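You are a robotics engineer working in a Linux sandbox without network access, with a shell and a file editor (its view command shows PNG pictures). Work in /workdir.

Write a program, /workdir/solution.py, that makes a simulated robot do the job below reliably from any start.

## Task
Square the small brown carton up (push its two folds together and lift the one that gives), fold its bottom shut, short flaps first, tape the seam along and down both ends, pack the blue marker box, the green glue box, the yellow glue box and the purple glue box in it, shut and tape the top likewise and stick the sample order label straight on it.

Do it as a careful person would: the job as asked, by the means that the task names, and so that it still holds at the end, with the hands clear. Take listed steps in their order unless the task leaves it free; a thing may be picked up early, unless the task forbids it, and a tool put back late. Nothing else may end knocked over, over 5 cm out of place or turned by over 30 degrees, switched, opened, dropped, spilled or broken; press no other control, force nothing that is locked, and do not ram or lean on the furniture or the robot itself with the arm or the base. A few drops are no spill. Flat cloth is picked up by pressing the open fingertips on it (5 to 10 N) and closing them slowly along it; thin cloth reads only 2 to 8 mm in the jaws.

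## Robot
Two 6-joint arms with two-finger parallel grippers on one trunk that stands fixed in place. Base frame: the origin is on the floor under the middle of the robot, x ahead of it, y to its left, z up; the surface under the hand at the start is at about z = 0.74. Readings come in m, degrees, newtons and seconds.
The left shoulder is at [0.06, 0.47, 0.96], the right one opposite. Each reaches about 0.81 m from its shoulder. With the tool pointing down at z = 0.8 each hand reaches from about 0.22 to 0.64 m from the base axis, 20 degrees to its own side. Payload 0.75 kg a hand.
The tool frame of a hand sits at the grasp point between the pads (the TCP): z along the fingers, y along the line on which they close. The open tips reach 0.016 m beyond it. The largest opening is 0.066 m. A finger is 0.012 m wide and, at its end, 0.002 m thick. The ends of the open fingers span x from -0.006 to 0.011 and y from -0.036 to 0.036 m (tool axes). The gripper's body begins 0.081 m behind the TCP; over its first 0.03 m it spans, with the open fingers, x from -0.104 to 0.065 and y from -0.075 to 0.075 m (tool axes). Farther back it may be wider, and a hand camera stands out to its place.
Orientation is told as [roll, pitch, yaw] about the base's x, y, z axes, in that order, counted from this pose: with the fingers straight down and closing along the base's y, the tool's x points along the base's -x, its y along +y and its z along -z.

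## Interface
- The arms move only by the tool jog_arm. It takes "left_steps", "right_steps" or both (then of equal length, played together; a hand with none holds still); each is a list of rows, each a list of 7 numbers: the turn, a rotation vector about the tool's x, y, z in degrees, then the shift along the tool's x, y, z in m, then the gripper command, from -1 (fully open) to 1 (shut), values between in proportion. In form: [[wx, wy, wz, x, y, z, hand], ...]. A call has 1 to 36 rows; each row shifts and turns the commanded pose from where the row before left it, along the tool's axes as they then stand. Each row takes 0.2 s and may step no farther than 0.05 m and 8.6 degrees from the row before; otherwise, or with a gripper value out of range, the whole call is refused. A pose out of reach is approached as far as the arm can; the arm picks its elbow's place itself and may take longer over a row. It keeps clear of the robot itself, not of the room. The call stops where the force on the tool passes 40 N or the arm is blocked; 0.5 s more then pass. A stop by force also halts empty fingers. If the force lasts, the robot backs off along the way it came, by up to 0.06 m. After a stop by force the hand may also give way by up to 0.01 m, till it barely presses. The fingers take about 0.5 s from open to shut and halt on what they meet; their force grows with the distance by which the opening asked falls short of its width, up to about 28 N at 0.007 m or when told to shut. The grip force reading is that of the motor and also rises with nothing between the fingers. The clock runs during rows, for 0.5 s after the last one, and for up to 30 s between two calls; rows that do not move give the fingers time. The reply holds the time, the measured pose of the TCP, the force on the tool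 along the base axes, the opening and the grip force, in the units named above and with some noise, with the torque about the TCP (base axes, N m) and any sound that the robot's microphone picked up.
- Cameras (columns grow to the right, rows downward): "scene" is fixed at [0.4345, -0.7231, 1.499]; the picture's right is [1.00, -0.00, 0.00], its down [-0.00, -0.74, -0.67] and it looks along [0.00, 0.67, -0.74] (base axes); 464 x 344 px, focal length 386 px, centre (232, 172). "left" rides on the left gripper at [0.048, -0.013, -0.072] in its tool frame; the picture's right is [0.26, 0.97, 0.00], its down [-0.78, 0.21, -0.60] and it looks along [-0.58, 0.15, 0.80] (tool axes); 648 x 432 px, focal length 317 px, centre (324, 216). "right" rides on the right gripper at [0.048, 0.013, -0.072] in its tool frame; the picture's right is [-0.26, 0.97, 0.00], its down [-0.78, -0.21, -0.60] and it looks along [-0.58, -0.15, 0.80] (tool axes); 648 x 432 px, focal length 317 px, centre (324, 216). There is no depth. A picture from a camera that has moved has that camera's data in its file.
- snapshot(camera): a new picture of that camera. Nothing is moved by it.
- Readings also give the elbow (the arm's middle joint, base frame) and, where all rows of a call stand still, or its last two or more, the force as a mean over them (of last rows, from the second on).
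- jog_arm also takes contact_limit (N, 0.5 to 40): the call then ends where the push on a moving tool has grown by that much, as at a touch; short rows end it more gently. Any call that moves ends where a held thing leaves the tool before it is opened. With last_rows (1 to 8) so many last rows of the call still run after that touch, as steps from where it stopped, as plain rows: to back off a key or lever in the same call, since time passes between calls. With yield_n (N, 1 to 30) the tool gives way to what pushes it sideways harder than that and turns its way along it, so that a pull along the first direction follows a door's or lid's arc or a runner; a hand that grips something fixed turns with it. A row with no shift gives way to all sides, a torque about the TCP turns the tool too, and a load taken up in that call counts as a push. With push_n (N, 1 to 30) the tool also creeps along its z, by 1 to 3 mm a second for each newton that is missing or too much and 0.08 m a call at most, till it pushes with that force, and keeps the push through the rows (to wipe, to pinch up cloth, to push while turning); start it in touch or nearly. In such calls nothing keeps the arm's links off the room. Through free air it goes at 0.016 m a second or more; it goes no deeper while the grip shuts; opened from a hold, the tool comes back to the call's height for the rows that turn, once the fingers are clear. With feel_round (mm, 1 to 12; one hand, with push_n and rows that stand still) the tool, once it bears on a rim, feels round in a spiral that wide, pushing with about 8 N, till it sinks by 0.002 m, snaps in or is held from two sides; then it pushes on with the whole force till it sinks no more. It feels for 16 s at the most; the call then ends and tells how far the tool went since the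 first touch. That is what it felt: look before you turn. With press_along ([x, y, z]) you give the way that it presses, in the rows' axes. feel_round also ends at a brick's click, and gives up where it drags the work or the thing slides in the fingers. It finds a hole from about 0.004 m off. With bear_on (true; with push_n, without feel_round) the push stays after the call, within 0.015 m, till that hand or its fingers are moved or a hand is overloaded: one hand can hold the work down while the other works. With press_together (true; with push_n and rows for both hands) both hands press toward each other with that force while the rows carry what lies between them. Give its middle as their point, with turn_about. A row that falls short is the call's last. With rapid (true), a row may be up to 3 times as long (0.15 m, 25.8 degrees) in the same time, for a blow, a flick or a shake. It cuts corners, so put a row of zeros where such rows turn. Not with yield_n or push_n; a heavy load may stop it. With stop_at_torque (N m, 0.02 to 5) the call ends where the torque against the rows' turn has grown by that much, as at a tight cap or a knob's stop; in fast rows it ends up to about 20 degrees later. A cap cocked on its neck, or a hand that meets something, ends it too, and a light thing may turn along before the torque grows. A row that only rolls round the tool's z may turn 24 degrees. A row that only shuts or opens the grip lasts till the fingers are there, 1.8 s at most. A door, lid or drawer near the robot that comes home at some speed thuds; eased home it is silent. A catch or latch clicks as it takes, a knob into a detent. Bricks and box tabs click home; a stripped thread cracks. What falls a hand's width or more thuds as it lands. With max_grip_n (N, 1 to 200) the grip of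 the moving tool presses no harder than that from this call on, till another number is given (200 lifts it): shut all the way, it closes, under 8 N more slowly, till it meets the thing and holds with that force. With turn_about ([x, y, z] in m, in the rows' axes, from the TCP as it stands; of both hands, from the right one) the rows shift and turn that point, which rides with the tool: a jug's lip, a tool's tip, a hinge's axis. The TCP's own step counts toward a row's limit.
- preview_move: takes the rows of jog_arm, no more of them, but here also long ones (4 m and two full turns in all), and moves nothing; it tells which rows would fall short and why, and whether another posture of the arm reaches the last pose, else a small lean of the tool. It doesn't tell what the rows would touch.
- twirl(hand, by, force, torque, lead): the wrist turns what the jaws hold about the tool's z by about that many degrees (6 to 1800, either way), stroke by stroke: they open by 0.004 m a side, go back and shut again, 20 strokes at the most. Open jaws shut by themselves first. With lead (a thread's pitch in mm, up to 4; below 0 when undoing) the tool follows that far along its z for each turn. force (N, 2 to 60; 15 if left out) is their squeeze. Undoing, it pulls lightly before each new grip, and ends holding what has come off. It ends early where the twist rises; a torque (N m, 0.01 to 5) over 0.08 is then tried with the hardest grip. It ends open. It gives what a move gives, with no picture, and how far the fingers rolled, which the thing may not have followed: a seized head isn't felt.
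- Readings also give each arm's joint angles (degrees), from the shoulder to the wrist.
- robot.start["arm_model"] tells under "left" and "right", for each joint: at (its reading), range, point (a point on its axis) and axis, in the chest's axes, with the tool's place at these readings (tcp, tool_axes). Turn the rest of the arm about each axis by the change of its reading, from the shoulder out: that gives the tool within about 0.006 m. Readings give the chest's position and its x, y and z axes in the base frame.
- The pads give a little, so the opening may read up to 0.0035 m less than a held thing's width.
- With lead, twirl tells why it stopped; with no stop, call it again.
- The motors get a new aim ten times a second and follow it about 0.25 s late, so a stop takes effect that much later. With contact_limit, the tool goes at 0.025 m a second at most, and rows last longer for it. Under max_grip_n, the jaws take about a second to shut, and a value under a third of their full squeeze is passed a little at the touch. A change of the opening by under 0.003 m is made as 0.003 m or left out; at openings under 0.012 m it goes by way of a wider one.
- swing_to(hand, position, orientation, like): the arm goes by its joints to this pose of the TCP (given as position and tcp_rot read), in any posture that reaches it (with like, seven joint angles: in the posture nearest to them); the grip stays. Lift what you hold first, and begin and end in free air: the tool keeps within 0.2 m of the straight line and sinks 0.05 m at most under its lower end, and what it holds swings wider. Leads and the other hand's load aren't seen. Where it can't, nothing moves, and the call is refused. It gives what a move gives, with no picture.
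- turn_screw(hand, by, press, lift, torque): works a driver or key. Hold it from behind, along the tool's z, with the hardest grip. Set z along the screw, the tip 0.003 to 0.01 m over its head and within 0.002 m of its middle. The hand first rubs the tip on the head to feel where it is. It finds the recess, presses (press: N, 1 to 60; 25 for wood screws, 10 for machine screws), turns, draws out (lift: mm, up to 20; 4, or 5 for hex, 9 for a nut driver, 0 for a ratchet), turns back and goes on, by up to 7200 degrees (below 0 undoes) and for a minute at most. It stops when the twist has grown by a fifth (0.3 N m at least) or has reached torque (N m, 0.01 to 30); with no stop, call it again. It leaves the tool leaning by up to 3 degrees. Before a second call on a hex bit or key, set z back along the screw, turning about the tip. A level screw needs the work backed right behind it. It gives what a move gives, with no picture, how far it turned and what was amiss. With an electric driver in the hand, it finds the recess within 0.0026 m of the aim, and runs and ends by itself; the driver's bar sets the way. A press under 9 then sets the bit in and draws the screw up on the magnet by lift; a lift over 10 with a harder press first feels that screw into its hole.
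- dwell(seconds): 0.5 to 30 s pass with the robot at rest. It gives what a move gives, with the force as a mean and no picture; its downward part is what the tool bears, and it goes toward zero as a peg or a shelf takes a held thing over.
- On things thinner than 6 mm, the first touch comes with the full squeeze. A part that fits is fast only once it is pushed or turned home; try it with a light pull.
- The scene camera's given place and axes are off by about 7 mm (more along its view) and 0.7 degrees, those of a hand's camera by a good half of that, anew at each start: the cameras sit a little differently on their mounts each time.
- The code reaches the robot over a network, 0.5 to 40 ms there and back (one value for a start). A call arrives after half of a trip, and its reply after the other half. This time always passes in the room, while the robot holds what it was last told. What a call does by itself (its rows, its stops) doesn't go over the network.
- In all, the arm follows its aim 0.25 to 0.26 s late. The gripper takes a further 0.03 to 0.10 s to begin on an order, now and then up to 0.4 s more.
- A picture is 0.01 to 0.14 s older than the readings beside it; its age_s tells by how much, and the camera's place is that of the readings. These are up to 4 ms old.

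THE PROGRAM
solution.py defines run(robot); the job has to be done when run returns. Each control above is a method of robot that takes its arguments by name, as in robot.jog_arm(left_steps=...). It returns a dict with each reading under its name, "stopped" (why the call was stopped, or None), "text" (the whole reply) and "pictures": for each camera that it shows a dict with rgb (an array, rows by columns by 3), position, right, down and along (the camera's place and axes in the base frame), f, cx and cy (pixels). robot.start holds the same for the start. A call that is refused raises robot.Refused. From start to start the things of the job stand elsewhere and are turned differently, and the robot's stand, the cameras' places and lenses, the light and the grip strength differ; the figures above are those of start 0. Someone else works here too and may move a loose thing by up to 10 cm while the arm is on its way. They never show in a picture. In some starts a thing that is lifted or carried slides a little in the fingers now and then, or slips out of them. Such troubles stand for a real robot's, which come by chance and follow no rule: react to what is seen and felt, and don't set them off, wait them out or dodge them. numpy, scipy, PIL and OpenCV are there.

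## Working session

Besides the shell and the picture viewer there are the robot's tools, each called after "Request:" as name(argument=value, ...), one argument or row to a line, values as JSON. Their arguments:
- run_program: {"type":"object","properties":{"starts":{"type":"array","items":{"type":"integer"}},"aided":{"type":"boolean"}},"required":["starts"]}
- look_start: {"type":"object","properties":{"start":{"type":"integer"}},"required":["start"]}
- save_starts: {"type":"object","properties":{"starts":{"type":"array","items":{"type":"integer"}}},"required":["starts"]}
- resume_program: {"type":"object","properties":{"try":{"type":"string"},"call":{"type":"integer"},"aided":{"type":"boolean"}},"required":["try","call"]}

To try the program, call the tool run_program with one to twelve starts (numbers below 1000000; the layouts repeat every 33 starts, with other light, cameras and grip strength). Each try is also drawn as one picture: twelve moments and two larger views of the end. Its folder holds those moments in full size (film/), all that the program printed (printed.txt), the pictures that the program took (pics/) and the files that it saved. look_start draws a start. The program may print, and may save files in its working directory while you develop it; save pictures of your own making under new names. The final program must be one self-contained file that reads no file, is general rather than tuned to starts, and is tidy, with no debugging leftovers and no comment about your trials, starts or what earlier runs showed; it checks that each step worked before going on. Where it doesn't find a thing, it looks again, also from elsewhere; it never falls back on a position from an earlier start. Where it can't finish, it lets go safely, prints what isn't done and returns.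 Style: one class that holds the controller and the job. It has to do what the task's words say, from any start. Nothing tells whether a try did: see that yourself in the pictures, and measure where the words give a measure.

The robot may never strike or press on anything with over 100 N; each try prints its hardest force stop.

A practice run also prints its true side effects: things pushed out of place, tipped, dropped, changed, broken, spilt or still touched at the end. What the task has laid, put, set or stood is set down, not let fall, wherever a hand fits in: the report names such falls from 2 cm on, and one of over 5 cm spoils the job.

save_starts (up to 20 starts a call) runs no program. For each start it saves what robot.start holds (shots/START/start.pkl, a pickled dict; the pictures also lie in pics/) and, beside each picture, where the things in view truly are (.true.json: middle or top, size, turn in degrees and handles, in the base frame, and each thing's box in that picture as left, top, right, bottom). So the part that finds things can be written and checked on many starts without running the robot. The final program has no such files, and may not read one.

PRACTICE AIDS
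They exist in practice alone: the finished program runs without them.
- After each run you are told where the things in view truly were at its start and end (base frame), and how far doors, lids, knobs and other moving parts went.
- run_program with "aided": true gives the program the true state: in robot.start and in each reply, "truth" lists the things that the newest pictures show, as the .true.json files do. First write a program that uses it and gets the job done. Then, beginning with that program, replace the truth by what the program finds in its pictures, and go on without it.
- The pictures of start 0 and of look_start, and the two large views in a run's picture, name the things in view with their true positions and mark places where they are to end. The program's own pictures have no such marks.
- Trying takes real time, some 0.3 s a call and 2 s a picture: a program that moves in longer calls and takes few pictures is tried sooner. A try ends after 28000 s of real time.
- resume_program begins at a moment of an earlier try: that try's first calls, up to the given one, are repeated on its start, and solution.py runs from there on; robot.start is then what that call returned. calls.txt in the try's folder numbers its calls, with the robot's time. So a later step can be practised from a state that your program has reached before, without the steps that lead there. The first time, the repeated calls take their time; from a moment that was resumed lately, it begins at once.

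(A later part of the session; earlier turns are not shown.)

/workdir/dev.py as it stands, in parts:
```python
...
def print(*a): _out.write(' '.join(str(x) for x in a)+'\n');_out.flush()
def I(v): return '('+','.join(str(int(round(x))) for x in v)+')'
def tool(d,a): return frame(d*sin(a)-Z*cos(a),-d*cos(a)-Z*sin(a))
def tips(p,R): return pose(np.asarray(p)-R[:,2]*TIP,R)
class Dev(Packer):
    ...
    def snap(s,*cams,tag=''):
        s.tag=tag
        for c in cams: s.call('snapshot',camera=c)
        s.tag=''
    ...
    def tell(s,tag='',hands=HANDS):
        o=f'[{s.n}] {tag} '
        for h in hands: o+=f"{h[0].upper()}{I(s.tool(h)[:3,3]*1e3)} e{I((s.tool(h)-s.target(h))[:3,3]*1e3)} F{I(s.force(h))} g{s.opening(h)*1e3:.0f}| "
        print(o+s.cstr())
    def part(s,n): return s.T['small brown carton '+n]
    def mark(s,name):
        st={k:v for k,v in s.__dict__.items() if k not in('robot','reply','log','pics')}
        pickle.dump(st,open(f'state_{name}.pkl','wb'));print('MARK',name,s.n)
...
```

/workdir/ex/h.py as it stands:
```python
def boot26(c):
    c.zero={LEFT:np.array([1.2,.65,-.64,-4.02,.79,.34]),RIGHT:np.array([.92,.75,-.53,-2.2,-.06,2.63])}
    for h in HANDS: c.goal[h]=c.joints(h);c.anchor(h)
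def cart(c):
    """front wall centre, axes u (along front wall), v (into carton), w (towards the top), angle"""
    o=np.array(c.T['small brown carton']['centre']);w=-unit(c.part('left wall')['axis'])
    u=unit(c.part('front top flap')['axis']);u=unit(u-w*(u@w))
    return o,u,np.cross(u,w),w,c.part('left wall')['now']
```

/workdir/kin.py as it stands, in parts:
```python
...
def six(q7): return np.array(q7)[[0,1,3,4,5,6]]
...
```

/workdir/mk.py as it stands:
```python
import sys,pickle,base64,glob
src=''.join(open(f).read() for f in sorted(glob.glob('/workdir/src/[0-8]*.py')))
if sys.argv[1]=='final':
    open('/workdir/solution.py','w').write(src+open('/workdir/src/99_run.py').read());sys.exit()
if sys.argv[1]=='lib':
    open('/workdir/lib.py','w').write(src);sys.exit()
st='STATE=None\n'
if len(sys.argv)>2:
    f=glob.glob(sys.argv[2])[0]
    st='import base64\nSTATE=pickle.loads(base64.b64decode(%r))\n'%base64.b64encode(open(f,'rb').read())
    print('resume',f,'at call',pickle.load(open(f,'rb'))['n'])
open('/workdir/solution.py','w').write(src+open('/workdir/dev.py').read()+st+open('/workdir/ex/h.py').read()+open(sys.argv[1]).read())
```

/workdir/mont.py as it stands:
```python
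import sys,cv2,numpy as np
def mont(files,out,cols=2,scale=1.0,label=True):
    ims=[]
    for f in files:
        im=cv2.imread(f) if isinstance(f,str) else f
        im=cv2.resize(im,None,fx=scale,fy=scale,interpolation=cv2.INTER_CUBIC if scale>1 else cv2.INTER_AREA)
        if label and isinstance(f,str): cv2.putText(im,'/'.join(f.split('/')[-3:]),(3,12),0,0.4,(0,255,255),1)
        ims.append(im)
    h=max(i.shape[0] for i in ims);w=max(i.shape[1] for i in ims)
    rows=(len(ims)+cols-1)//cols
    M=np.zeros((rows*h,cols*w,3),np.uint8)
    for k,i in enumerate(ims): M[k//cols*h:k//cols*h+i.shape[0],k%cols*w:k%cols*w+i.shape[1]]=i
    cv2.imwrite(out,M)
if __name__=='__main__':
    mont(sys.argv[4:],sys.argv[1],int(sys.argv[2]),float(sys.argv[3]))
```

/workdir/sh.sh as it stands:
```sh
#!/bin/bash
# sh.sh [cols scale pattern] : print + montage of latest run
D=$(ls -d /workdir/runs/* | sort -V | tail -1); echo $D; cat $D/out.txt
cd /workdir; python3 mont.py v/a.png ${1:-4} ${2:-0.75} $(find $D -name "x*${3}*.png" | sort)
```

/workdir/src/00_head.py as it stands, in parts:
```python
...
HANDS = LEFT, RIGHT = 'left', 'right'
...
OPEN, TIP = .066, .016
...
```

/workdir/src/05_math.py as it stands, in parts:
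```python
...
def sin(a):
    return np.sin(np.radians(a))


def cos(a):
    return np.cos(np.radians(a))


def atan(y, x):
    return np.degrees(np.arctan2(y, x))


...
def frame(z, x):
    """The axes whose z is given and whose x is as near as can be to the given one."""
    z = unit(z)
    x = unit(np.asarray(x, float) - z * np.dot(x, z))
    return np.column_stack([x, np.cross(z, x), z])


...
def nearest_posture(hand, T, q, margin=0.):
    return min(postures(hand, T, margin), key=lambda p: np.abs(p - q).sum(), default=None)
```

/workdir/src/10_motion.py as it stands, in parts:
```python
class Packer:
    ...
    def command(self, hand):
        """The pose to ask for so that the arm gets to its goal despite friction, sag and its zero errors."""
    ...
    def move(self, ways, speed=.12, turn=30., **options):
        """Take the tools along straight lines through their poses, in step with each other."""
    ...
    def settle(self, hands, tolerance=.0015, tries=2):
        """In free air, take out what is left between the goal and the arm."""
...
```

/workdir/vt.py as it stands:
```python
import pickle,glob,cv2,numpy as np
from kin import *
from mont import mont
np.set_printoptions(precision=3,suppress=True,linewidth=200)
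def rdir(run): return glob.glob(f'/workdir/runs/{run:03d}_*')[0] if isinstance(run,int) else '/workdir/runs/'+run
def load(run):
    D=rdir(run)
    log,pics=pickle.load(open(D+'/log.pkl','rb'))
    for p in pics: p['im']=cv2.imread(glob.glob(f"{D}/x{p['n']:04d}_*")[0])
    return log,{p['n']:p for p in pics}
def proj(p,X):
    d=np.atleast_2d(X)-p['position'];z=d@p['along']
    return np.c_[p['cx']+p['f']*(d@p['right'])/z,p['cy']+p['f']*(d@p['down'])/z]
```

Request:
resume_program(
  try="runs/015_start26",
  call=11,
  aided=true,
)

```text
start 26: the program ran to its end; ended at 39 s after 23 calls; force stops 0; side effects: none; picture: runs/016_start26/film.png
truly, at the start (base frame, m): small brown carton middle [0.478, -0.049, 0.742], turned -84.0 degrees; blue marker box middle [0.68, 0.209, 0.76], turned -24.0 degrees; small brown carton inside top [0.433, -0.054, 0.828], turned -84.0 degrees; green glue box middle [0.718, 0.331, 0.761], turned 36.0 degrees; yellow glue box middle [0.544, 0.165, 0.754], turned -94.0 degrees; purple glue box middle [0.562, 0.355, 0.754], turned -4.0 degrees; sample order label middle [0.636, -0.388, 0.815], turned -79.0 degrees; small brown carton left bottom flap middle [0.385, -0.024, 0.749], turned to 0.0 degrees (shut 90.0, open 0.0); small brown carton front bottom flap middle [0.385, -0.059, 0.742], turned to 0.0 degrees (shut 90.0, open 0.0); small brown carton back bottom flap middle [0.402, -0.228, 0.752], turned to 0.0 degrees (shut 90.0, open 0.0); small brown carton left wall middle [0.474, -0.015, 0.749], turned to 2.0 degrees (shut 90.0, open 0.0); small brown carton back wall middle [0.496, -0.218, 0.752], turned to 178.0 degrees (shut 90.0, open 0.0); small brown carton left top flap middle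 [0.564, -0.005, 0.749], turned to 0.0 degrees (shut 90.0, open 0.0); small brown carton front top flap middle [0.571, -0.04, 0.742], turned to 0.0 degrees (shut 90.0, open 0.0); small brown carton back top flap middle [0.589, -0.209, 0.752], turned to 0.0 degrees (shut 90.0, open 0.0)
truly, at the end (base frame, m): small brown carton middle [0.471, -0.059, 0.742], turned -82.0 degrees; blue marker box middle [0.68, 0.209, 0.76], turned -24.0 degrees; small brown carton inside top [0.427, -0.065, 0.829], turned -82.0 degrees; green glue box middle [0.718, 0.331, 0.761], turned 36.0 degrees; yellow glue box middle [0.542, 0.17, 0.754], turned -96.0 degrees; purple glue box middle [0.562, 0.355, 0.754], turned -4.0 degrees; sample order label middle [0.636, -0.388, 0.815], turned -79.0 degrees; small brown carton left wall middle [0.466, -0.024, 0.749], turned to 2.0 degrees (shut 90.0, open 0.0); small brown carton left top flap middle [0.556, -0.012, 0.749], turned to 0.0 degrees (shut 90.0, open 0.0); small brown carton left bottom flap middle [0.377, -0.036, 0.749], turned to 0.0 degrees (shut 90.0, open 0.0); small brown carton right wall middle [0.498, -0.262, 0.745], turned to 2.0 degrees (shut 90.0, open 0.0); small brown carton back wall middle [0.494, -0.227, 0.752], turned to 178.0 degrees (shut 90.0, open 0.0); small brown carton front top flap middle [0.564, -0.046, 0.742], turned to 0.0 degrees (shut 90.0, open 0.0); small brown carton right top flap middle [0.588, -0.25, 0.745], turned to -0.3 degrees (shut 90.0, open 0.0); small brown carton back bottom flap middle [0.401, -0.24, 0.751], turned to 0.0 degrees (shut 90.0, open 0.0); small brown carton front bottom flap middle [0.378, -0.071, 0.742], turned to 0.2 degrees (shut 90.0, open 0.0)
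truly, parts that move: small brown carton left bottom flap turns from 90 (shut) to 0 (open) degrees: 0 at the start, 0 to 0 on the way, 0 at the end; small brown carton front bottom flap turns from 90 (shut) to 0 (open) degrees: 0 at the start, 0 to 0.2 on the way, 0.2 at the end; small brown carton back bottom flap turns from 90 (shut) to 0 (open) degrees: 0 at the start, 0 to 0 on the way, 0 at the end; small brown carton left wall turns from 90 (shut) to 0 (open) degrees: 2 at the start, 2 to 2.2 on the way, 2 at the end; small brown carton back wall turns from 90 (shut) to 0 (open) degrees: 178 at the start, 177.8 to 178 on the way, 178 at the end; small brown carton left top flap turns from 90 (shut) to 0 (open) degrees: 0 at the start, 0 to 0 on the way, 0 at the end; small brown carton front top flap turns from 90 (shut) to 0 (open) degrees: 0 at the start, 0 to 0 on the way, 0 at the end; small brown carton back top flap turns from 90 (shut) to 0 (open) degrees: 0 at the start, -0.1 to 0.7 on the way, -0.1 at the end
```

```bash
cd /workdir; ./sh.sh 4 0.6
```

```text
/workdir/runs/016_start26
[13] push 0.016 L(465,80,759) e(0,0,1) F(-6,5,1) g66| R(509,-346,759) e(1,0,1) F(0,-1,-3) g66| B(478,-49,742) y-84 t0 LW2 
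[14] push 0.031 L(470,75,757) e(4,10,0) F(-10,16,7) g66| R(511,-345,759) e(4,-14,1) F(-4,-10,2) g66| B(482,-52,742) y-85 t0 LW2 
[15] arc 3 L(471,75,757) e(4,10,-1) F(0,7,3) g66| R(510,-345,762) e(4,-14,-2) F(4,-8,-4) g66| B(482,-52,742) y-85 t0 LW2 
[16] arc 6 L(471,76,757) e(4,9,0) F(5,1,4) g66| R(507,-335,771) e(1,-4,-2) F(-1,0,-4) g66| B(482,-52,742) y-85 t0 LW2 
[17] arc 10 L(470,76,757) e(4,8,0) F(4,1,3) g66| R(507,-333,782) e(1,-1,-2) F(-1,0,-3) g66| B(482,-52,742) y-85 t0 LW2 
[18] arc 15 L(471,76,758) e(5,6,0) F(5,0,2) g66| R(507,-330,796) e(0,-1,-1) F(0,0,-3) g66| B(482,-52,742) y-85 t0 LW2 
[19] arc 20 L(469,76,757) e(3,4,-1) F(6,-2,1) g66| R(506,-327,810) e(0,0,-1) F(0,0,-2) g66| B(481,-53,742) y-84 t0 LW2 
[21] arc 30 L(467,77,757) e(2,3,-1) F(5,-2,-2) g66| R(505,-315,835) e(0,-1,-1) F(-1,0,-3) g66| B(479,-54,742) y-84 t0 LW2 
[22] arc 40 L(466,78,757) e(0,2,0) F(5,-1,0) g66| R(503,-298,857) e(0,-1,-2) F(0,-1,-3) g66| B(471,-59,742) y-82 t0 LW2 
[23] arc 50 L(465,78,757) e(-1,1,0) F(1,0,3) g66| R(500,-277,877) e(-1,0,-2) F(0,0,-3) g66| B(471,-59,742) y-82 t0 LW2 
[25] arc 60 L(465,78,758) e(0,-1,1) F(1,-2,3) g66| R(498,-252,895) e(0,0,1) F(-5,-3,-1) g66| B(471,-59,742) y-82 t0 LW2 
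[26] arc 70 L(465,78,758) e(0,0,1) F(0,-1,5) g66| R(495,-226,907) e(-1,0,1) F(-5,-3,-1) g66| B(471,-59,742) y-82 t0 LW2 
[27] arc 80 L(465,78,757) e(0,0,1) F(1,-1,6) g66| R(493,-198,914) e(0,-1,0) F(-6,-3,-1) g66| B(471,-59,742) y-82 t0 LW2 
MARK up 30
[32] off L(461,110,812) e(-1,2,-4) F(4,-2,-4) g66| R(504,-318,911) e(-1,-1,-2) F(6,2,-1) g66| B(471,-59,742) y-82 t0 LW2 
[33] later L(461,111,813) e(-1,2,-3) F(3,-2,-2) g66| R(504,-318,912) e(-1,-2,-1) F(4,1,-2) g66| B(471,-59,742) y-82 t0 LW2 
MARK open 34
```

View /workdir/v/a.png

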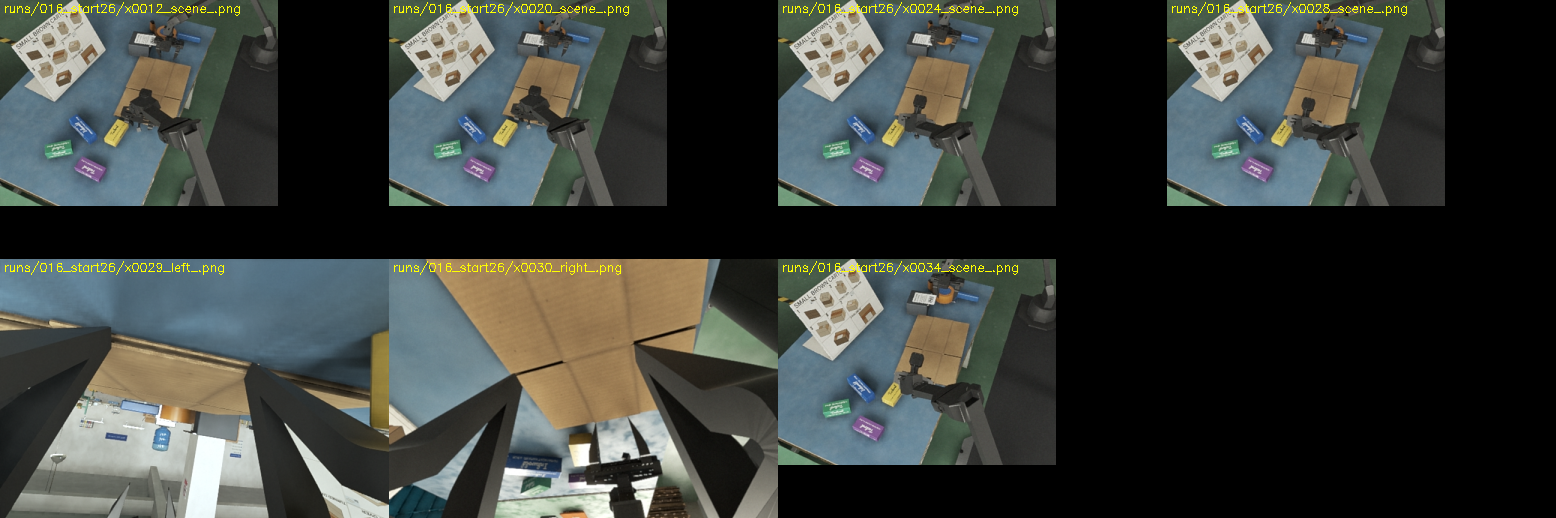

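```bash
cd /workdir; cat >> ex/h.py <<'E'
def vee(C,e,m,r,th,depth,gap=OPEN,flip=1):
    """corner C, top wall direction e, its outward normal m"""
    d=sin(r)*e-cos(r)*m;n=-cos(r)*e-sin(r)*m
    a=min(gap/cos(r),gap*(cos(r)+sin(r)/np.tan(np.radians(th))))
    B=C+a*e+gap*n;B=B-d*max(0,(B-C)@d-depth)
    return tips(B-n*gap/2,frame(d,flip*np.cross(n,d)))
def diamond(mid,u,up,th,rl,rr,depth,over):
    L,W=.245,.175
    D=np.sqrt(L*L+W*W+2*L*W*cos(th))-over;al=atan(L*sin(th),W+L*cos(th));be=th-al
    return {LEFT:vee(mid-u*D/2,u*cos(al)+up*sin(al),-u*sin(al)+up*cos(al),rl,th,depth,flip=FL),RIGHT:vee(mid+u*D/2,-u*cos(be)+up*sin(be),u*sin(be)+up*cos(be),rr,th,depth,flip=FR)}
FL,FR=1,-1
E
cat > ex/a5.py <<'E'
def job(c):
    boot26(c);c.snap('scene');o,u,v,w,th=cart(c);o[2]=.74
    def flat(d,z): return {LEFT:vee(o-(.122+d)*u+(z+.008)*Z,u,Z,18,2,.0075,flip=FL),RIGHT:vee(o+(.292+d)*u+(z+.010)*Z,-u,Z,18,2,.0095,flip=FR)}
    print([T[:3,0] for T in flat(0,0).values()])
    c.move(flat(.012,.1),speed=.2);c.move(flat(.012,.01),speed=.08);c.settle(HANDS);c.move(flat(.012,.0005),speed=.03);c.tell('down');c.mark('down')
    for d in (0,-.005,-.010):
        c.move(flat(d,.0005),speed=.03);c.tell(f'push {d}')
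    F=o-.122*u+.008*Z
    def stage(th,lift,rl,rr,depth,over,slide):
        L,W=.243,.173;be=atan(W*sin(th),L+W*cos(th));D=np.sqrt(L*L+W*W+2*L*W*cos(th));el=be*(1-lift)
        uu=u*cos(el)+Z*sin(el);up=Z*cos(el)-u*sin(el)
        return diamond(F+slide*u+Z*L*sin(be-el)+uu*D/2,uu,up,th,rl,rr,depth,over)
    for th,lift,over in ((5,0,.024),(10,0,.02),(20,0,.012),(30,.3,.008),(40,.7,.008),(50,1,.008),(60,1,.008),(70,1,.008),(80,1,.008),(90,1,.008)):
        r=np.interp(th,[5,60,90],[18,18,35])
        c.move(stage(th,lift,r,r,np.interp(th,[20,60],[.009,.03]),over,.06*(1-cos(th))),speed=.05);c.tell(f'th {th}')
        if th in (20,50,90): c.snap('scene')
    c.snap(LEFT,RIGHT);c.mark('up')
E
python3 mk.py ex/a5.py
```

```text
(no output)
```

Request:
run_program(
  starts=[26],
  aided=true,
)

```text
start 26: the program ran to its end; ended at 28 s after 26 calls; force stops 0; side effects: none; picture: runs/017_start26/film.png
truly, at the start (base frame, m): small brown carton middle [0.478, -0.049, 0.742], turned -84.0 degrees; blue marker box middle [0.68, 0.209, 0.76], turned -24.0 degrees; small brown carton inside top [0.433, -0.054, 0.828], turned -84.0 degrees; green glue box middle [0.718, 0.331, 0.761], turned 36.0 degrees; yellow glue box middle [0.544, 0.165, 0.754], turned -94.0 degrees; purple glue box middle [0.562, 0.355, 0.754], turned -4.0 degrees; sample order label middle [0.636, -0.388, 0.815], turned -79.0 degrees; small brown carton left bottom flap middle [0.385, -0.024, 0.749], turned to 0.0 degrees (shut 90.0, open 0.0); small brown carton front bottom flap middle [0.385, -0.059, 0.742], turned to 0.0 degrees (shut 90.0, open 0.0); small brown carton back bottom flap middle [0.402, -0.228, 0.752], turned to 0.0 degrees (shut 90.0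, open 0.0); small brown carton left wall middle [0.474, -0.015, 0.749], turned to 2.0 degrees (shut 90.0, open 0.0); small brown carton back wall middle [0.496, -0.218, 0.752], turned to 178.0 degrees (shut 90.0, open 0.0); small brown carton left top flap middle [0.564, -0.005, 0.749], turned to 0.0 degrees (shut 90.0, open 0.0); small brown carton front top flap middle [0.571, -0.04, 0.742], turned to 0.0 degrees (shut 90.0, open 0.0); small brown carton back top flap middle [0.589, -0.209, 0.752], turned to 0.0 degrees (shut 90.0, open 0.0)
truly, at the end (base frame, m): blue marker box middle [0.68, 0.209, 0.76], turned -24.0 degrees; small brown carton inside top [0.428, -0.068, 0.828], turned -82.0 degrees; green glue box middle [0.718, 0.331, 0.761], turned 36.0 degrees; yellow glue box middle [0.544, 0.165, 0.754], turned -94.0 degrees; purple glue box middle [0.562, 0.355, 0.754], turned -4.0 degrees; sample order label middle [0.637, -0.389, 0.815], turned -80.0 degrees; small brown carton back wall middle [0.496, -0.23, 0.752], turned to 178.0 degrees (shut 90.0, open 0.0); small brown carton left wall middle [0.467, -0.027, 0.749], turned to 2.0 degrees (shut 90.0, open 0.0); small brown carton left top flap middle [0.556, -0.014, 0.749], turned to 0.0 degrees (shut 90.0, open 0.0); small brown carton back bottom flap middle [0.404, -0.243, 0.752], turned to 0.0 degrees (shut 90.0, open 0.0); small brown carton back top flap middle [0.589, -0.216, 0.752], turned to -0.0 degrees (shut 90.0, open 0.0); small brown carton left bottom flap middle [0.378, -0.04, 0.749], turned to 0.0 degrees (shut 90.0, open 0.0); small brown carton front top flap middle [0.565, -0.048, 0.742], turned to 0.0 degrees (shut 90.0, open 0.0); small brown carton front bottom flap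 middle [0.379, -0.075, 0.742], turned to 0.0 degrees (shut 90.0, open 0.0); label feeder middle [0.662, -0.384, 0.777], turned -80.0 degrees; blue tape gun middle [0.534, -0.532, 0.769], turned 2.0 degrees
truly, parts that move: small brown carton left bottom flap turns from 90 (shut) to 0 (open) degrees: 0 at the start, 0 to 0 on the way, 0 at the end; small brown carton front bottom flap turns from 90 (shut) to 0 (open) degrees: 0 at the start, 0 to 0 on the way, 0 at the end; small brown carton back bottom flap turns from 90 (shut) to 0 (open) degrees: 0 at the start, 0 to 0 on the way, 0 at the end; small brown carton left wall turns from 90 (shut) to 0 (open) degrees: 2 at the start, 2 to 3.6 on the way, 2 at the end; small brown carton back wall turns from 90 (shut) to 0 (open) degrees: 178 at the start, 176.3 to 178 on the way, 178 at the end; small brown carton left top flap turns from 90 (shut) to 0 (open) degrees: 0 at the start, 0 to 0 on the way, 0 at the end; small brown carton front top flap turns from 90 (shut) to 0 (open) degrees: 0 at the start, 0 to 0 on the way, 0 at the end; small brown carton back top flap turns from 90 (shut) to 0 (open) degrees: 0 at the start, 0 to 3.1 on the way, -0 at the end
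```

```bash
cd /workdir; ./sh.sh 3 0.7
```

```text
/workdir/runs/017_start26
[array([-0.995, -0.1  , -0.   ]), array([-0.995, -0.1  ,  0.   ])]
[8] down L(467,57,767) e(0,1,0) F(-2,1,2) g66| R(508,-321,770) e(2,1,3) F(-3,-1,1) g66| B(478,-49,742) y-84 t0 LW2 
MARK down 8
[9] push 0 L(469,46,768) e(1,2,1) F(-6,7,2) g66| R(506,-311,769) e(1,-1,2) F(-5,-3,3) g66| B(478,-50,742) y-84 t0 LW2 
[10] push -0.005 L(472,44,767) e(3,5,0) F(-8,11,4) g66| R(508,-312,769) e(4,-7,2) F(-4,-7,1) g66| B(480,-51,742) y-84 t0 LW2 
[11] push -0.01 L(474,43,767) e(5,9,0) F(-10,17,7) g66| R(508,-313,769) e(5,-13,2) F(-4,-11,5) g66| B(483,-52,742) y-84 t0 LW2 
[12] th 5 L(475,45,769) e(5,10,1) F(1,7,8) g66| R(508,-314,775) e(4,-12,-5) F(5,-5,-6) g66| B(483,-52,744) y-85 t1 BT3 LW2 
[13] th 10 L(474,47,771) e(5,10,1) F(1,8,7) g66| R(505,-305,794) e(2,-3,0) F(3,0,-2) g66| B(483,-52,743) y-85 t0 LW3 
[14] th 20 L(474,53,775) e(5,10,0) F(0,9,6) g66| R(504,-302,822) e(0,0,-2) F(0,0,-3) g66| B(483,-53,743) y-85 t0 LW3 
[16] th 30 L(474,56,776) e(5,16,-12) F(1,13,1) g66| R(504,-299,836) e(1,0,-2) F(1,0,-3) g66| B(483,-53,743) y-84 t0 LW3 
[17] th 40 L(466,52,778) e(-4,21,-41) F(-4,15,-8) g66| R(503,-298,842) e(0,-1,-1) F(1,0,2) g66| B(476,-57,743) y-83 t0 LW3 
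STOP 18 stopped in row 5 (left hand): the arm was blocked (hand on something outside); the commanded pose is now the measured one
[18] th 50 L(462,47,782) e(0,0,1) F(1,0,0) g66| R(500,-296,846) e(0,0,0) F(-4,-1,0) g66| B(473,-61,745) y-82 t1 LW4 
[20] th 60 L(470,17,866) e(-1,1,-6) F(2,0,-3) g66| R(504,-287,865) e(2,1,-2) F(-1,0,-2) g66| B(472,-62,742) y-82 t0 LW2 
[21] th 70 L(474,8,887) e(1,1,0) F(0,0,2) g66| R(502,-276,879) e(1,1,-1) F(1,1,2) g66| B(472,-62,742) y-82 t0 LW2 
[22] th 80 L(474,4,895) e(1,1,0) F(0,-1,1) g66| R(502,-271,889) e(1,1,-1) F(1,0,2) g66| B(472,-62,742) y-82 t0 LW2 
[23] th 90 L(475,-3,900) e(1,1,0) F(-4,2,2) g66| R(500,-264,893) e(0,1,-2) F(-2,0,1) g66| B(472,-62,742) y-82 t0 LW2 
MARK up 26
```

View /workdir/v/a.png

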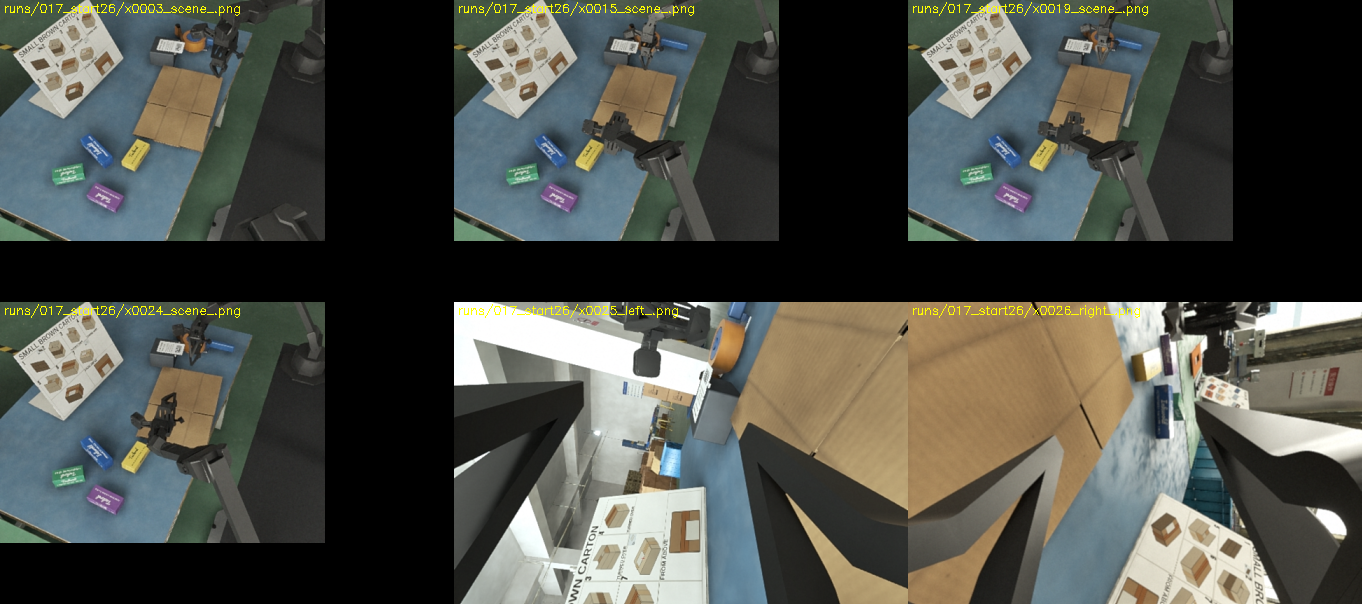

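```bash
cd /workdir; python3 mk.py lib; python3 - <<'E'
from vt import *
import lib
log,pics=load(17)
z=np.array([1.2,.65,-.64,-4.02,.79,.34])
for l in log[7:20]:
    if l['kind']!='jog_arm': continue
    q=six(l['r']['left_joint angles']);qa=lib.nearest_posture('left',l['aim']['left'],q)
    print(l['n'],l['r']['time'],(q+z).round(1),'aim-meas',(qa-q).round(1),l['r']['left_ft_force'],l['r']['left_wrist_torque'],l['r']['left_finger_gap'],l['r']['left_grasp_force'])
E
ls runs/017_start26/film; cat runs/017_start26/calls.txt | tr '\n' ';'
```

```text
8 10.7 [41.3 51.2 67.7 16.2 49.1 37.8] aim-meas [-0.2 -0.3 -0.1  0.2 -0.4 -0.3] [-1.5, 1.1, 2.4] [0.12, 0.12, -0.03] 0.066 0.0
9 11.8 [42.1 52.8 64.2 15.2 50.4 39.8] aim-meas [ 0.2 -0.2 -1.   0.3  0.3 -0.3] [-6.3, 6.6, 1.8] [-0.01, -0.04, 0.04] 0.066 0.1
10 12.7 [42.1 53.8 62.3 14.8 51.9 40.1] aim-meas [ 0.6 -0.4 -0.7  0.4 -0.5  0.1] [-8.4, 11.3, 4.5] [0.18, 0.01, 0.06] 0.066 0.2
11 13.7 [42.1 54.6 60.7 14.2 52.9 40.7] aim-meas [ 0.9 -0.4 -0.8  0.7 -0.8  0.2] [-10.2, 16.8, 7.1] [0.34, 0.07, 0.04] 0.066 0.3
12 14.8 [40.8 52.2 66.3 20.5 47.1 35. ] aim-meas [ 0.6 -2.1 -0.1  1.3 -1.2 -0.7] [1.3, 6.7, 7.6] [0.73, 0.44, -0.1] 0.066 0.0
13 15.9 [39.3 50.2 71.6 28.9 42.1 26.3] aim-meas [ 0.8 -2.1 -0.   1.  -1.2 -0.2] [1.1, 8.5, 7.1] [0.74, 0.37, -0.23] 0.066 0.1
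14 17.2 [36.4 47.8 80.1 50.  35.9  5.2] aim-meas [ 0.9 -2.1 -0.1  1.3 -0.9 -0.6] [-0.2, 9.3, 6.4] [0.66, 0.43, -0.26] 0.066 0.3
16 18.5 [34.9 47.4 83.2 61.8 35.8 -6.9] aim-meas [ 1.3 -3.1 -0.2  2.3 -0.4 -0.6] [0.9, 13.1, 0.8] [0.66, 0.25, -0.32] 0.066 0.1
17 20.0 [35.4 47.4 83.2 61.6 37.1 -4.2] aim-meas [ 1.5 -5.6 -1.6  2.  -0.3 -0.9] [-3.6, 14.6, -8.1] [0.55, 0.2, 0.16] 0.066 0.2
18 21.5 [35.9 47.4 81.8 58.4 38.7  0.3] aim-meas [ 1.5 -8.6 -1.8  1.6 -0.   0.3] [1.1, -0.3, -0.3] [0.05, 0.14, -0.13] 0.066 0.1
20 24.2 [36.6 40.6 82.3 70.5 39.  -8.1] aim-meas [ 0.2 -2.9 -0.8  0.1  0.4 -0.4] [1.6, -0.4, -2.8] [-0.03, 0.04, -0.09] 0.066 0.0
00_0s.png
01_1s.png
02_1s.png
03_8s.png
04_14s.png
05_17s.png
06_17s.png
07_21s.png
08_28s.png
09_28s.png
10_28s.png
11_28s.png
1 0.8 s swing_to;2 1.5 s swing_to;3 1.5 s snapshot;4 5.8 s jog_arm;5 7.8 s jog_arm;6 8.7 s jog_arm;7 9.6 s jog_arm;8 10.7 s jog_arm;9 11.8 s jog_arm;10 12.7 s jog_arm;11 13.7 s jog_arm;12 14.8 s jog_arm;13 15.9 s jog_arm;14 17.2 s jog_arm;15 17.2 s snapshot;16 18.5 s jog_arm;17 20.0 s jog_arm;18 21.5 s jog_arm;19 21.5 s snapshot;20 24.2 s jog_arm;21 25.3 s jog_arm;22 26.4 s jog_arm;23 27.8 s jog_arm;24 27.8 s snapshot;25 27.8 s snapshot;26 27.8 s snapshot;
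```

View /workdir/runs/017_start26/film.png

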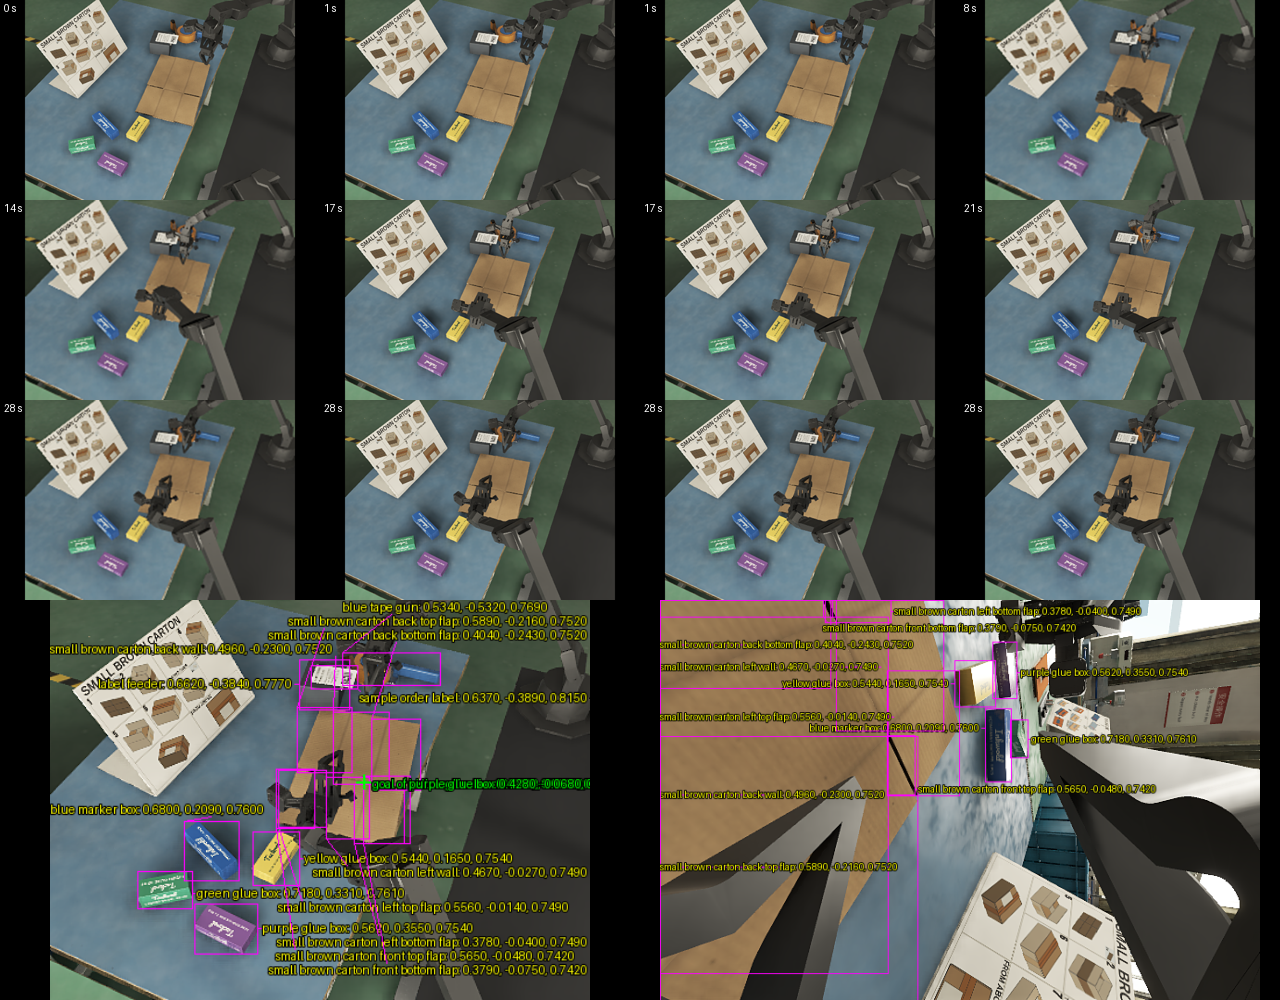

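```bash
cd /workdir
cat > ex/a6.py <<'E'
def job(c):
    boot26(c);c.snap('scene')
    def fold():
        t=c.part('back wall');b=c.T['small brown carton'];return I(np.array(t['pivot'])*1e3)
    for r,sq in ((18,.004),(35,.004),(50,.004)):
        o,u,v,w,th=cart(c);o[2]=.74;o=o-.03*w
        if th>8: break
        RL=tool(u,12)
        def flat(d,z,zl=.002): return {LEFT:tips(o-(.130+d)*u+zl*Z,RL),RIGHT:vee(o+(.292+d)*u+(z+.006)*Z,-u,Z,r,2,.005/cos(r),flip=FR)}
        c.move(flat(.014,.06,.06),speed=.2);c.move(flat(.014,.01,.01),speed=.08);c.settle(HANDS);c.move(flat(.014,.0005),speed=.03);c.tell(f'down r={r}')
        c.snap(RIGHT,'scene')
        for d in (0,-sq):
            c.move(flat(d,.0005),speed=.03);c.tell(f'push {d}');print('      ',fold())
        c.snap(RIGHT,'scene')
        for z in (.004,.008,.012,.018,.03):
            c.move(flat(-sq-z*.2,z),speed=.02);c.tell(f'lift {z}');print('      ',fold())
        c.snap(RIGHT,'scene')
        c.move(flat(.0,.003),speed=.04);c.move(flat(.02,.003),speed=.04);c.move(flat(.02,.06,.06),speed=.1);c.tell('off')
E
python3 mk.py ex/a6.py
```

```text
(no output)
```

Request:
run_program(
  starts=[26],
  aided=true,
)

```text
start 26: the program ran to its end; ended at 57 s after 64 calls; force stops 0; side effects: none; picture: runs/018_start26/film.png
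truly, at the start (base frame, m): small brown carton middle [0.478, -0.049, 0.742], turned -84.0 degrees; blue marker box middle [0.68, 0.209, 0.76], turned -24.0 degrees; small brown carton inside top [0.433, -0.054, 0.828], turned -84.0 degrees; green glue box middle [0.718, 0.331, 0.761], turned 36.0 degrees; yellow glue box middle [0.544, 0.165, 0.754], turned -94.0 degrees; purple glue box middle [0.562, 0.355, 0.754], turned -4.0 degrees; sample order label middle [0.636, -0.388, 0.815], turned -79.0 degrees; small brown carton left bottom flap middle [0.385, -0.024, 0.749], turned to 0.0 degrees (shut 90.0, open 0.0); small brown carton front bottom flap middle [0.385, -0.059, 0.742], turned to 0.0 degrees (shut 90.0, open 0.0); small brown carton back bottom flap middle [0.402, -0.228, 0.752], turned to 0.0 degrees (shut 90.0, open 0.0); small brown carton left wall middle [0.474, -0.015, 0.749], turned to 2.0 degrees (shut 90.0, open 0.0); small brown carton back wall middle [0.496, -0.218, 0.752], turned to 178.0 degrees (shut 90.0, open 0.0); small brown carton left top flap middle [0.564, -0.005, 0.749], turned to 0.0 degrees (shut 90.0, open 0.0); small brown carton front top flap middle [0.571, -0.04, 0.742], turned to 0.0 degrees (shut 90.0, open 0.0); small brown carton back top flap middle [0.589, -0.209, 0.752], turned to 0.0 degrees (shut 90.0, open 0.0)
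truly, at the end (base frame, m): blue marker box middle [0.68, 0.209, 0.76], turned -24.0 degrees; small brown carton inside top [0.436, -0.053, 0.828], turned -86.0 degrees; green glue box middle [0.718, 0.331, 0.761], turned 36.0 degrees; yellow glue box middle [0.544, 0.165, 0.754], turned -94.0 degrees; purple glue box middle [0.562, 0.355, 0.754], turned -4.0 degrees; sample order label middle [0.636, -0.388, 0.815], turned -79.0 degrees; small brown carton left wall middle [0.478, -0.015, 0.749], turned to 2.0 degrees (shut 90.0, open 0.0); small brown carton left bottom flap middle [0.389, -0.022, 0.749], turned to 0.1 degrees (shut 90.0, open 0.0); small brown carton right wall middle [0.496, -0.255, 0.745], turned to 2.0 degrees (shut 90.0, open 0.0); small brown carton right bottom flap middle [0.406, -0.261, 0.745], turned to -0.1 degrees (shut 90.0, open 0.0); small brown carton back wall middle [0.493, -0.22, 0.752], turned to 178.0 degrees (shut 90.0, open 0.0); small brown carton front bottom flap middle [0.387, -0.057, 0.742], turned to 0.3 degrees (shut 90.0, open 0.0); small brown carton left top flap middle [0.568, -0.009, 0.749], turned to 0.1 degrees (shut 90.0, open 0.0); small brown carton back bottom flap middle [0.4, -0.227, 0.752], turned to 0.1 degrees (shut 90.0, open 0.0); small brown carton right top flap middle [0.586, -0.248, 0.745], turned to -0.1 degrees (shut 90.0, open 0.0); small brown carton front top flap middle [0.574, -0.043, 0.742], turned to 0.3 degrees (shut 90.0, open 0.0)
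truly, parts that move: small brown carton left bottom flap turns from 90 (shut) to 0 (open) degrees: 0 at the start, 0 to 0.1 on the way, 0.1 at the end; small brown carton front bottom flap turns from 90 (shut) to 0 (open) degrees: 0 at the start, 0 to 0.3 on the way, 0.3 at the end; small brown carton back bottom flap turns from 90 (shut) to 0 (open) degrees: 0 at the start, 0 to 0.1 on the way, 0.1 at the end; small brown carton left wall turns from 90 (shut) to 0 (open) degrees: 2 at the start, 2 to 2 on the way, 2 at the end; small brown carton back wall turns from 90 (shut) to 0 (open) degrees: 178 at the start, 178 to 178 on the way, 178 at the end; small brown carton left top flap turns from 90 (shut) to 0 (open) degrees: 0 at the start, 0 to 0.1 on the way, 0.1 at the end; small brown carton front top flap turns from 90 (shut) to 0 (open) degrees: 0 at the start, 0 to 0.3 on the way, 0.3 at the end; small brown carton back top flap turns from 90 (shut) to 0 (open) degrees: 0 at the start, 0 to 0.1 on the way, 0.1 at the end
```

```bash
cd /workdir; ./sh.sh 3 0.7 right | sed 's/g66|//g' | paste -sd' ' | sed 's/ \[/\n[/g'
```

```text
/workdir/runs/018_start26
[8] down r=18 L(434,96,758) e(0,2,1) F(0,0,2)  R(477,-328,768) e(1,1,1) F(-2,-1,2)  B(478,-49,742) y-84 t0 LW2 
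[11] push 0 L(435,81,758) e(0,1,0) F(-5,5,1)  R(475,-314,767) e(0,1,0) F(-4,0,2)  LW2         (508,-338,750)
[12] push -0.004 L(435,78,758) e(0,1,1) F(-5,5,1)  R(475,-312,767) e(0,-1,0) F(-4,-3,2)  LW2         (508,-336,749)
[15] lift 0.004 L(436,77,758) e(1,1,0) F(-6,7,2)  R(475,-312,768) e(1,-2,-2) F(1,-2,-4)  LW2         (508,-336,751)
[16] lift 0.008 L(436,77,758) e(1,2,0) F(-4,6,2)  R(475,-312,772) e(1,-3,-2) F(1,-1,-3)  LW2         (508,-336,755)
[17] lift 0.012 L(436,77,758) e(1,2,0) F(-6,8,1)  R(475,-312,776) e(1,-4,-2) F(1,-2,-4)  LW2         (508,-336,759)
[18] lift 0.018 L(437,76,758) e(2,3,0) F(-5,7,2)  R(475,-312,781) e(1,-5,-4) F(-1,-4,-4)  LW2         (508,-336,764)
[19] lift 0.03 L(438,76,757) e(2,5,0) F(-6,11,4)  R(475,-311,793) e(1,-7,-3) F(0,-6,-5)  LW2         (507,-336,777)
[24] off L(433,102,811) e(0,2,-5) F(0,0,-3)  R(476,-336,825) e(0,-1,-2) F(-1,0,-3)  LW2 
[28] down r=35 L(434,95,758) e(-1,0,1) F(0,0,2)  R(474,-336,774) e(0,0,0) F(-4,0,2)  LW2 
[31] push 0 L(437,81,759) e(1,0,1) F(-5,4,2)  R(472,-320,773) e(0,1,0) F(2,0,1)  LW2         (507,-336,750)
[32] push -0.004 L(438,79,758) e(1,2,1) F(-5,8,1)  R(472,-318,773) e(0,-1,0) F(2,-2,0)  LW2         (506,-334,750)
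[35] lift 0.004 L(438,79,758) e(1,3,0) F(-4,6,1)  R(470,-318,774) e(-2,-1,-3) F(4,-1,-4)  LW2         (504,-335,751)
[36] lift 0.008 L(439,78,758) e(2,3,0) F(-4,6,3)  R(471,-318,777) e(-1,-3,-4) F(4,-3,-4)  LW2         (504,-335,755)
[37] lift 0.012 L(439,78,758) e(2,3,0) F(-4,8,0)  R(471,-318,781) e(-1,-3,-4) F(5,-3,-5)  LW2         (505,-335,758)
[38] lift 0.018 L(440,78,758) e(3,4,0) F(-5,7,2)  R(471,-318,787) e(-1,-4,-4) F(4,-4,-4)  LW2         (505,-335,764)
[39] lift 0.03 L(441,77,757) e(4,6,0) F(-6,9,3)  R(471,-317,800) e(-1,-6,-3) F(4,-4,-4)  LW2         (504,-335,778)
[44] off L(436,103,812) e(1,2,-3) F(-1,0,-3)  R(474,-342,831) e(0,-1,-2) F(0,0,-4)  LW2 
[48] down r=50 L(436,95,756) e(0,-1,9) F(-11,12,16)  R(473,-345,801) e(2,-1,0) F(-3,1,2)  LW2 
[51] push 0 L(442,86,756) e(5,5,8) F(-6,10,13)  R(469,-331,799) e(-1,0,-1) F(2,-1,0)  LW2         (503,-335,750)
[52] push -0.004 L(443,82,757) e(6,5,8) F(-7,12,12)  R(469,-327,798) e(-1,0,-2) F(2,-1,0)  LW2         (503,-335,750)
[55] lift 0.004 L(444,81,757) e(6,4,8) F(-7,13,12)  R(467,-326,799) e(-3,0,-4) F(5,0,-3)  LW2         (503,-335,750)
[56] lift 0.008 L(444,80,756) e(6,4,7) F(-8,12,12)  R(467,-325,804) e(-3,0,-3) F(4,0,-4)  LW2         (503,-336,750)
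[57] lift 0.012 L(444,79,756) e(6,5,8) F(-8,13,13)  R(467,-324,808) e(-2,0,-3) F(4,0,-4)  LW2         (503,-336,750)
[58] lift 0.018 L(445,79,756) e(6,5,7) F(-7,13,12)  R(468,-323,814) e(-2,1,-3) F(4,0,-4)  LW2         (503,-337,750)
[59] lift 0.03 L(446,76,757) e(7,5,7) F(-6,13,13)  R(468,-320,826) e(-2,0,-3) F(3,0,-3)  LW2         (502,-339,750)
[64] off L(438,103,800) e(2,2,-5) F(-1,0,-4)  R(472,-352,859) e(0,-1,-2) F(0,0,-3)  LW2 
```

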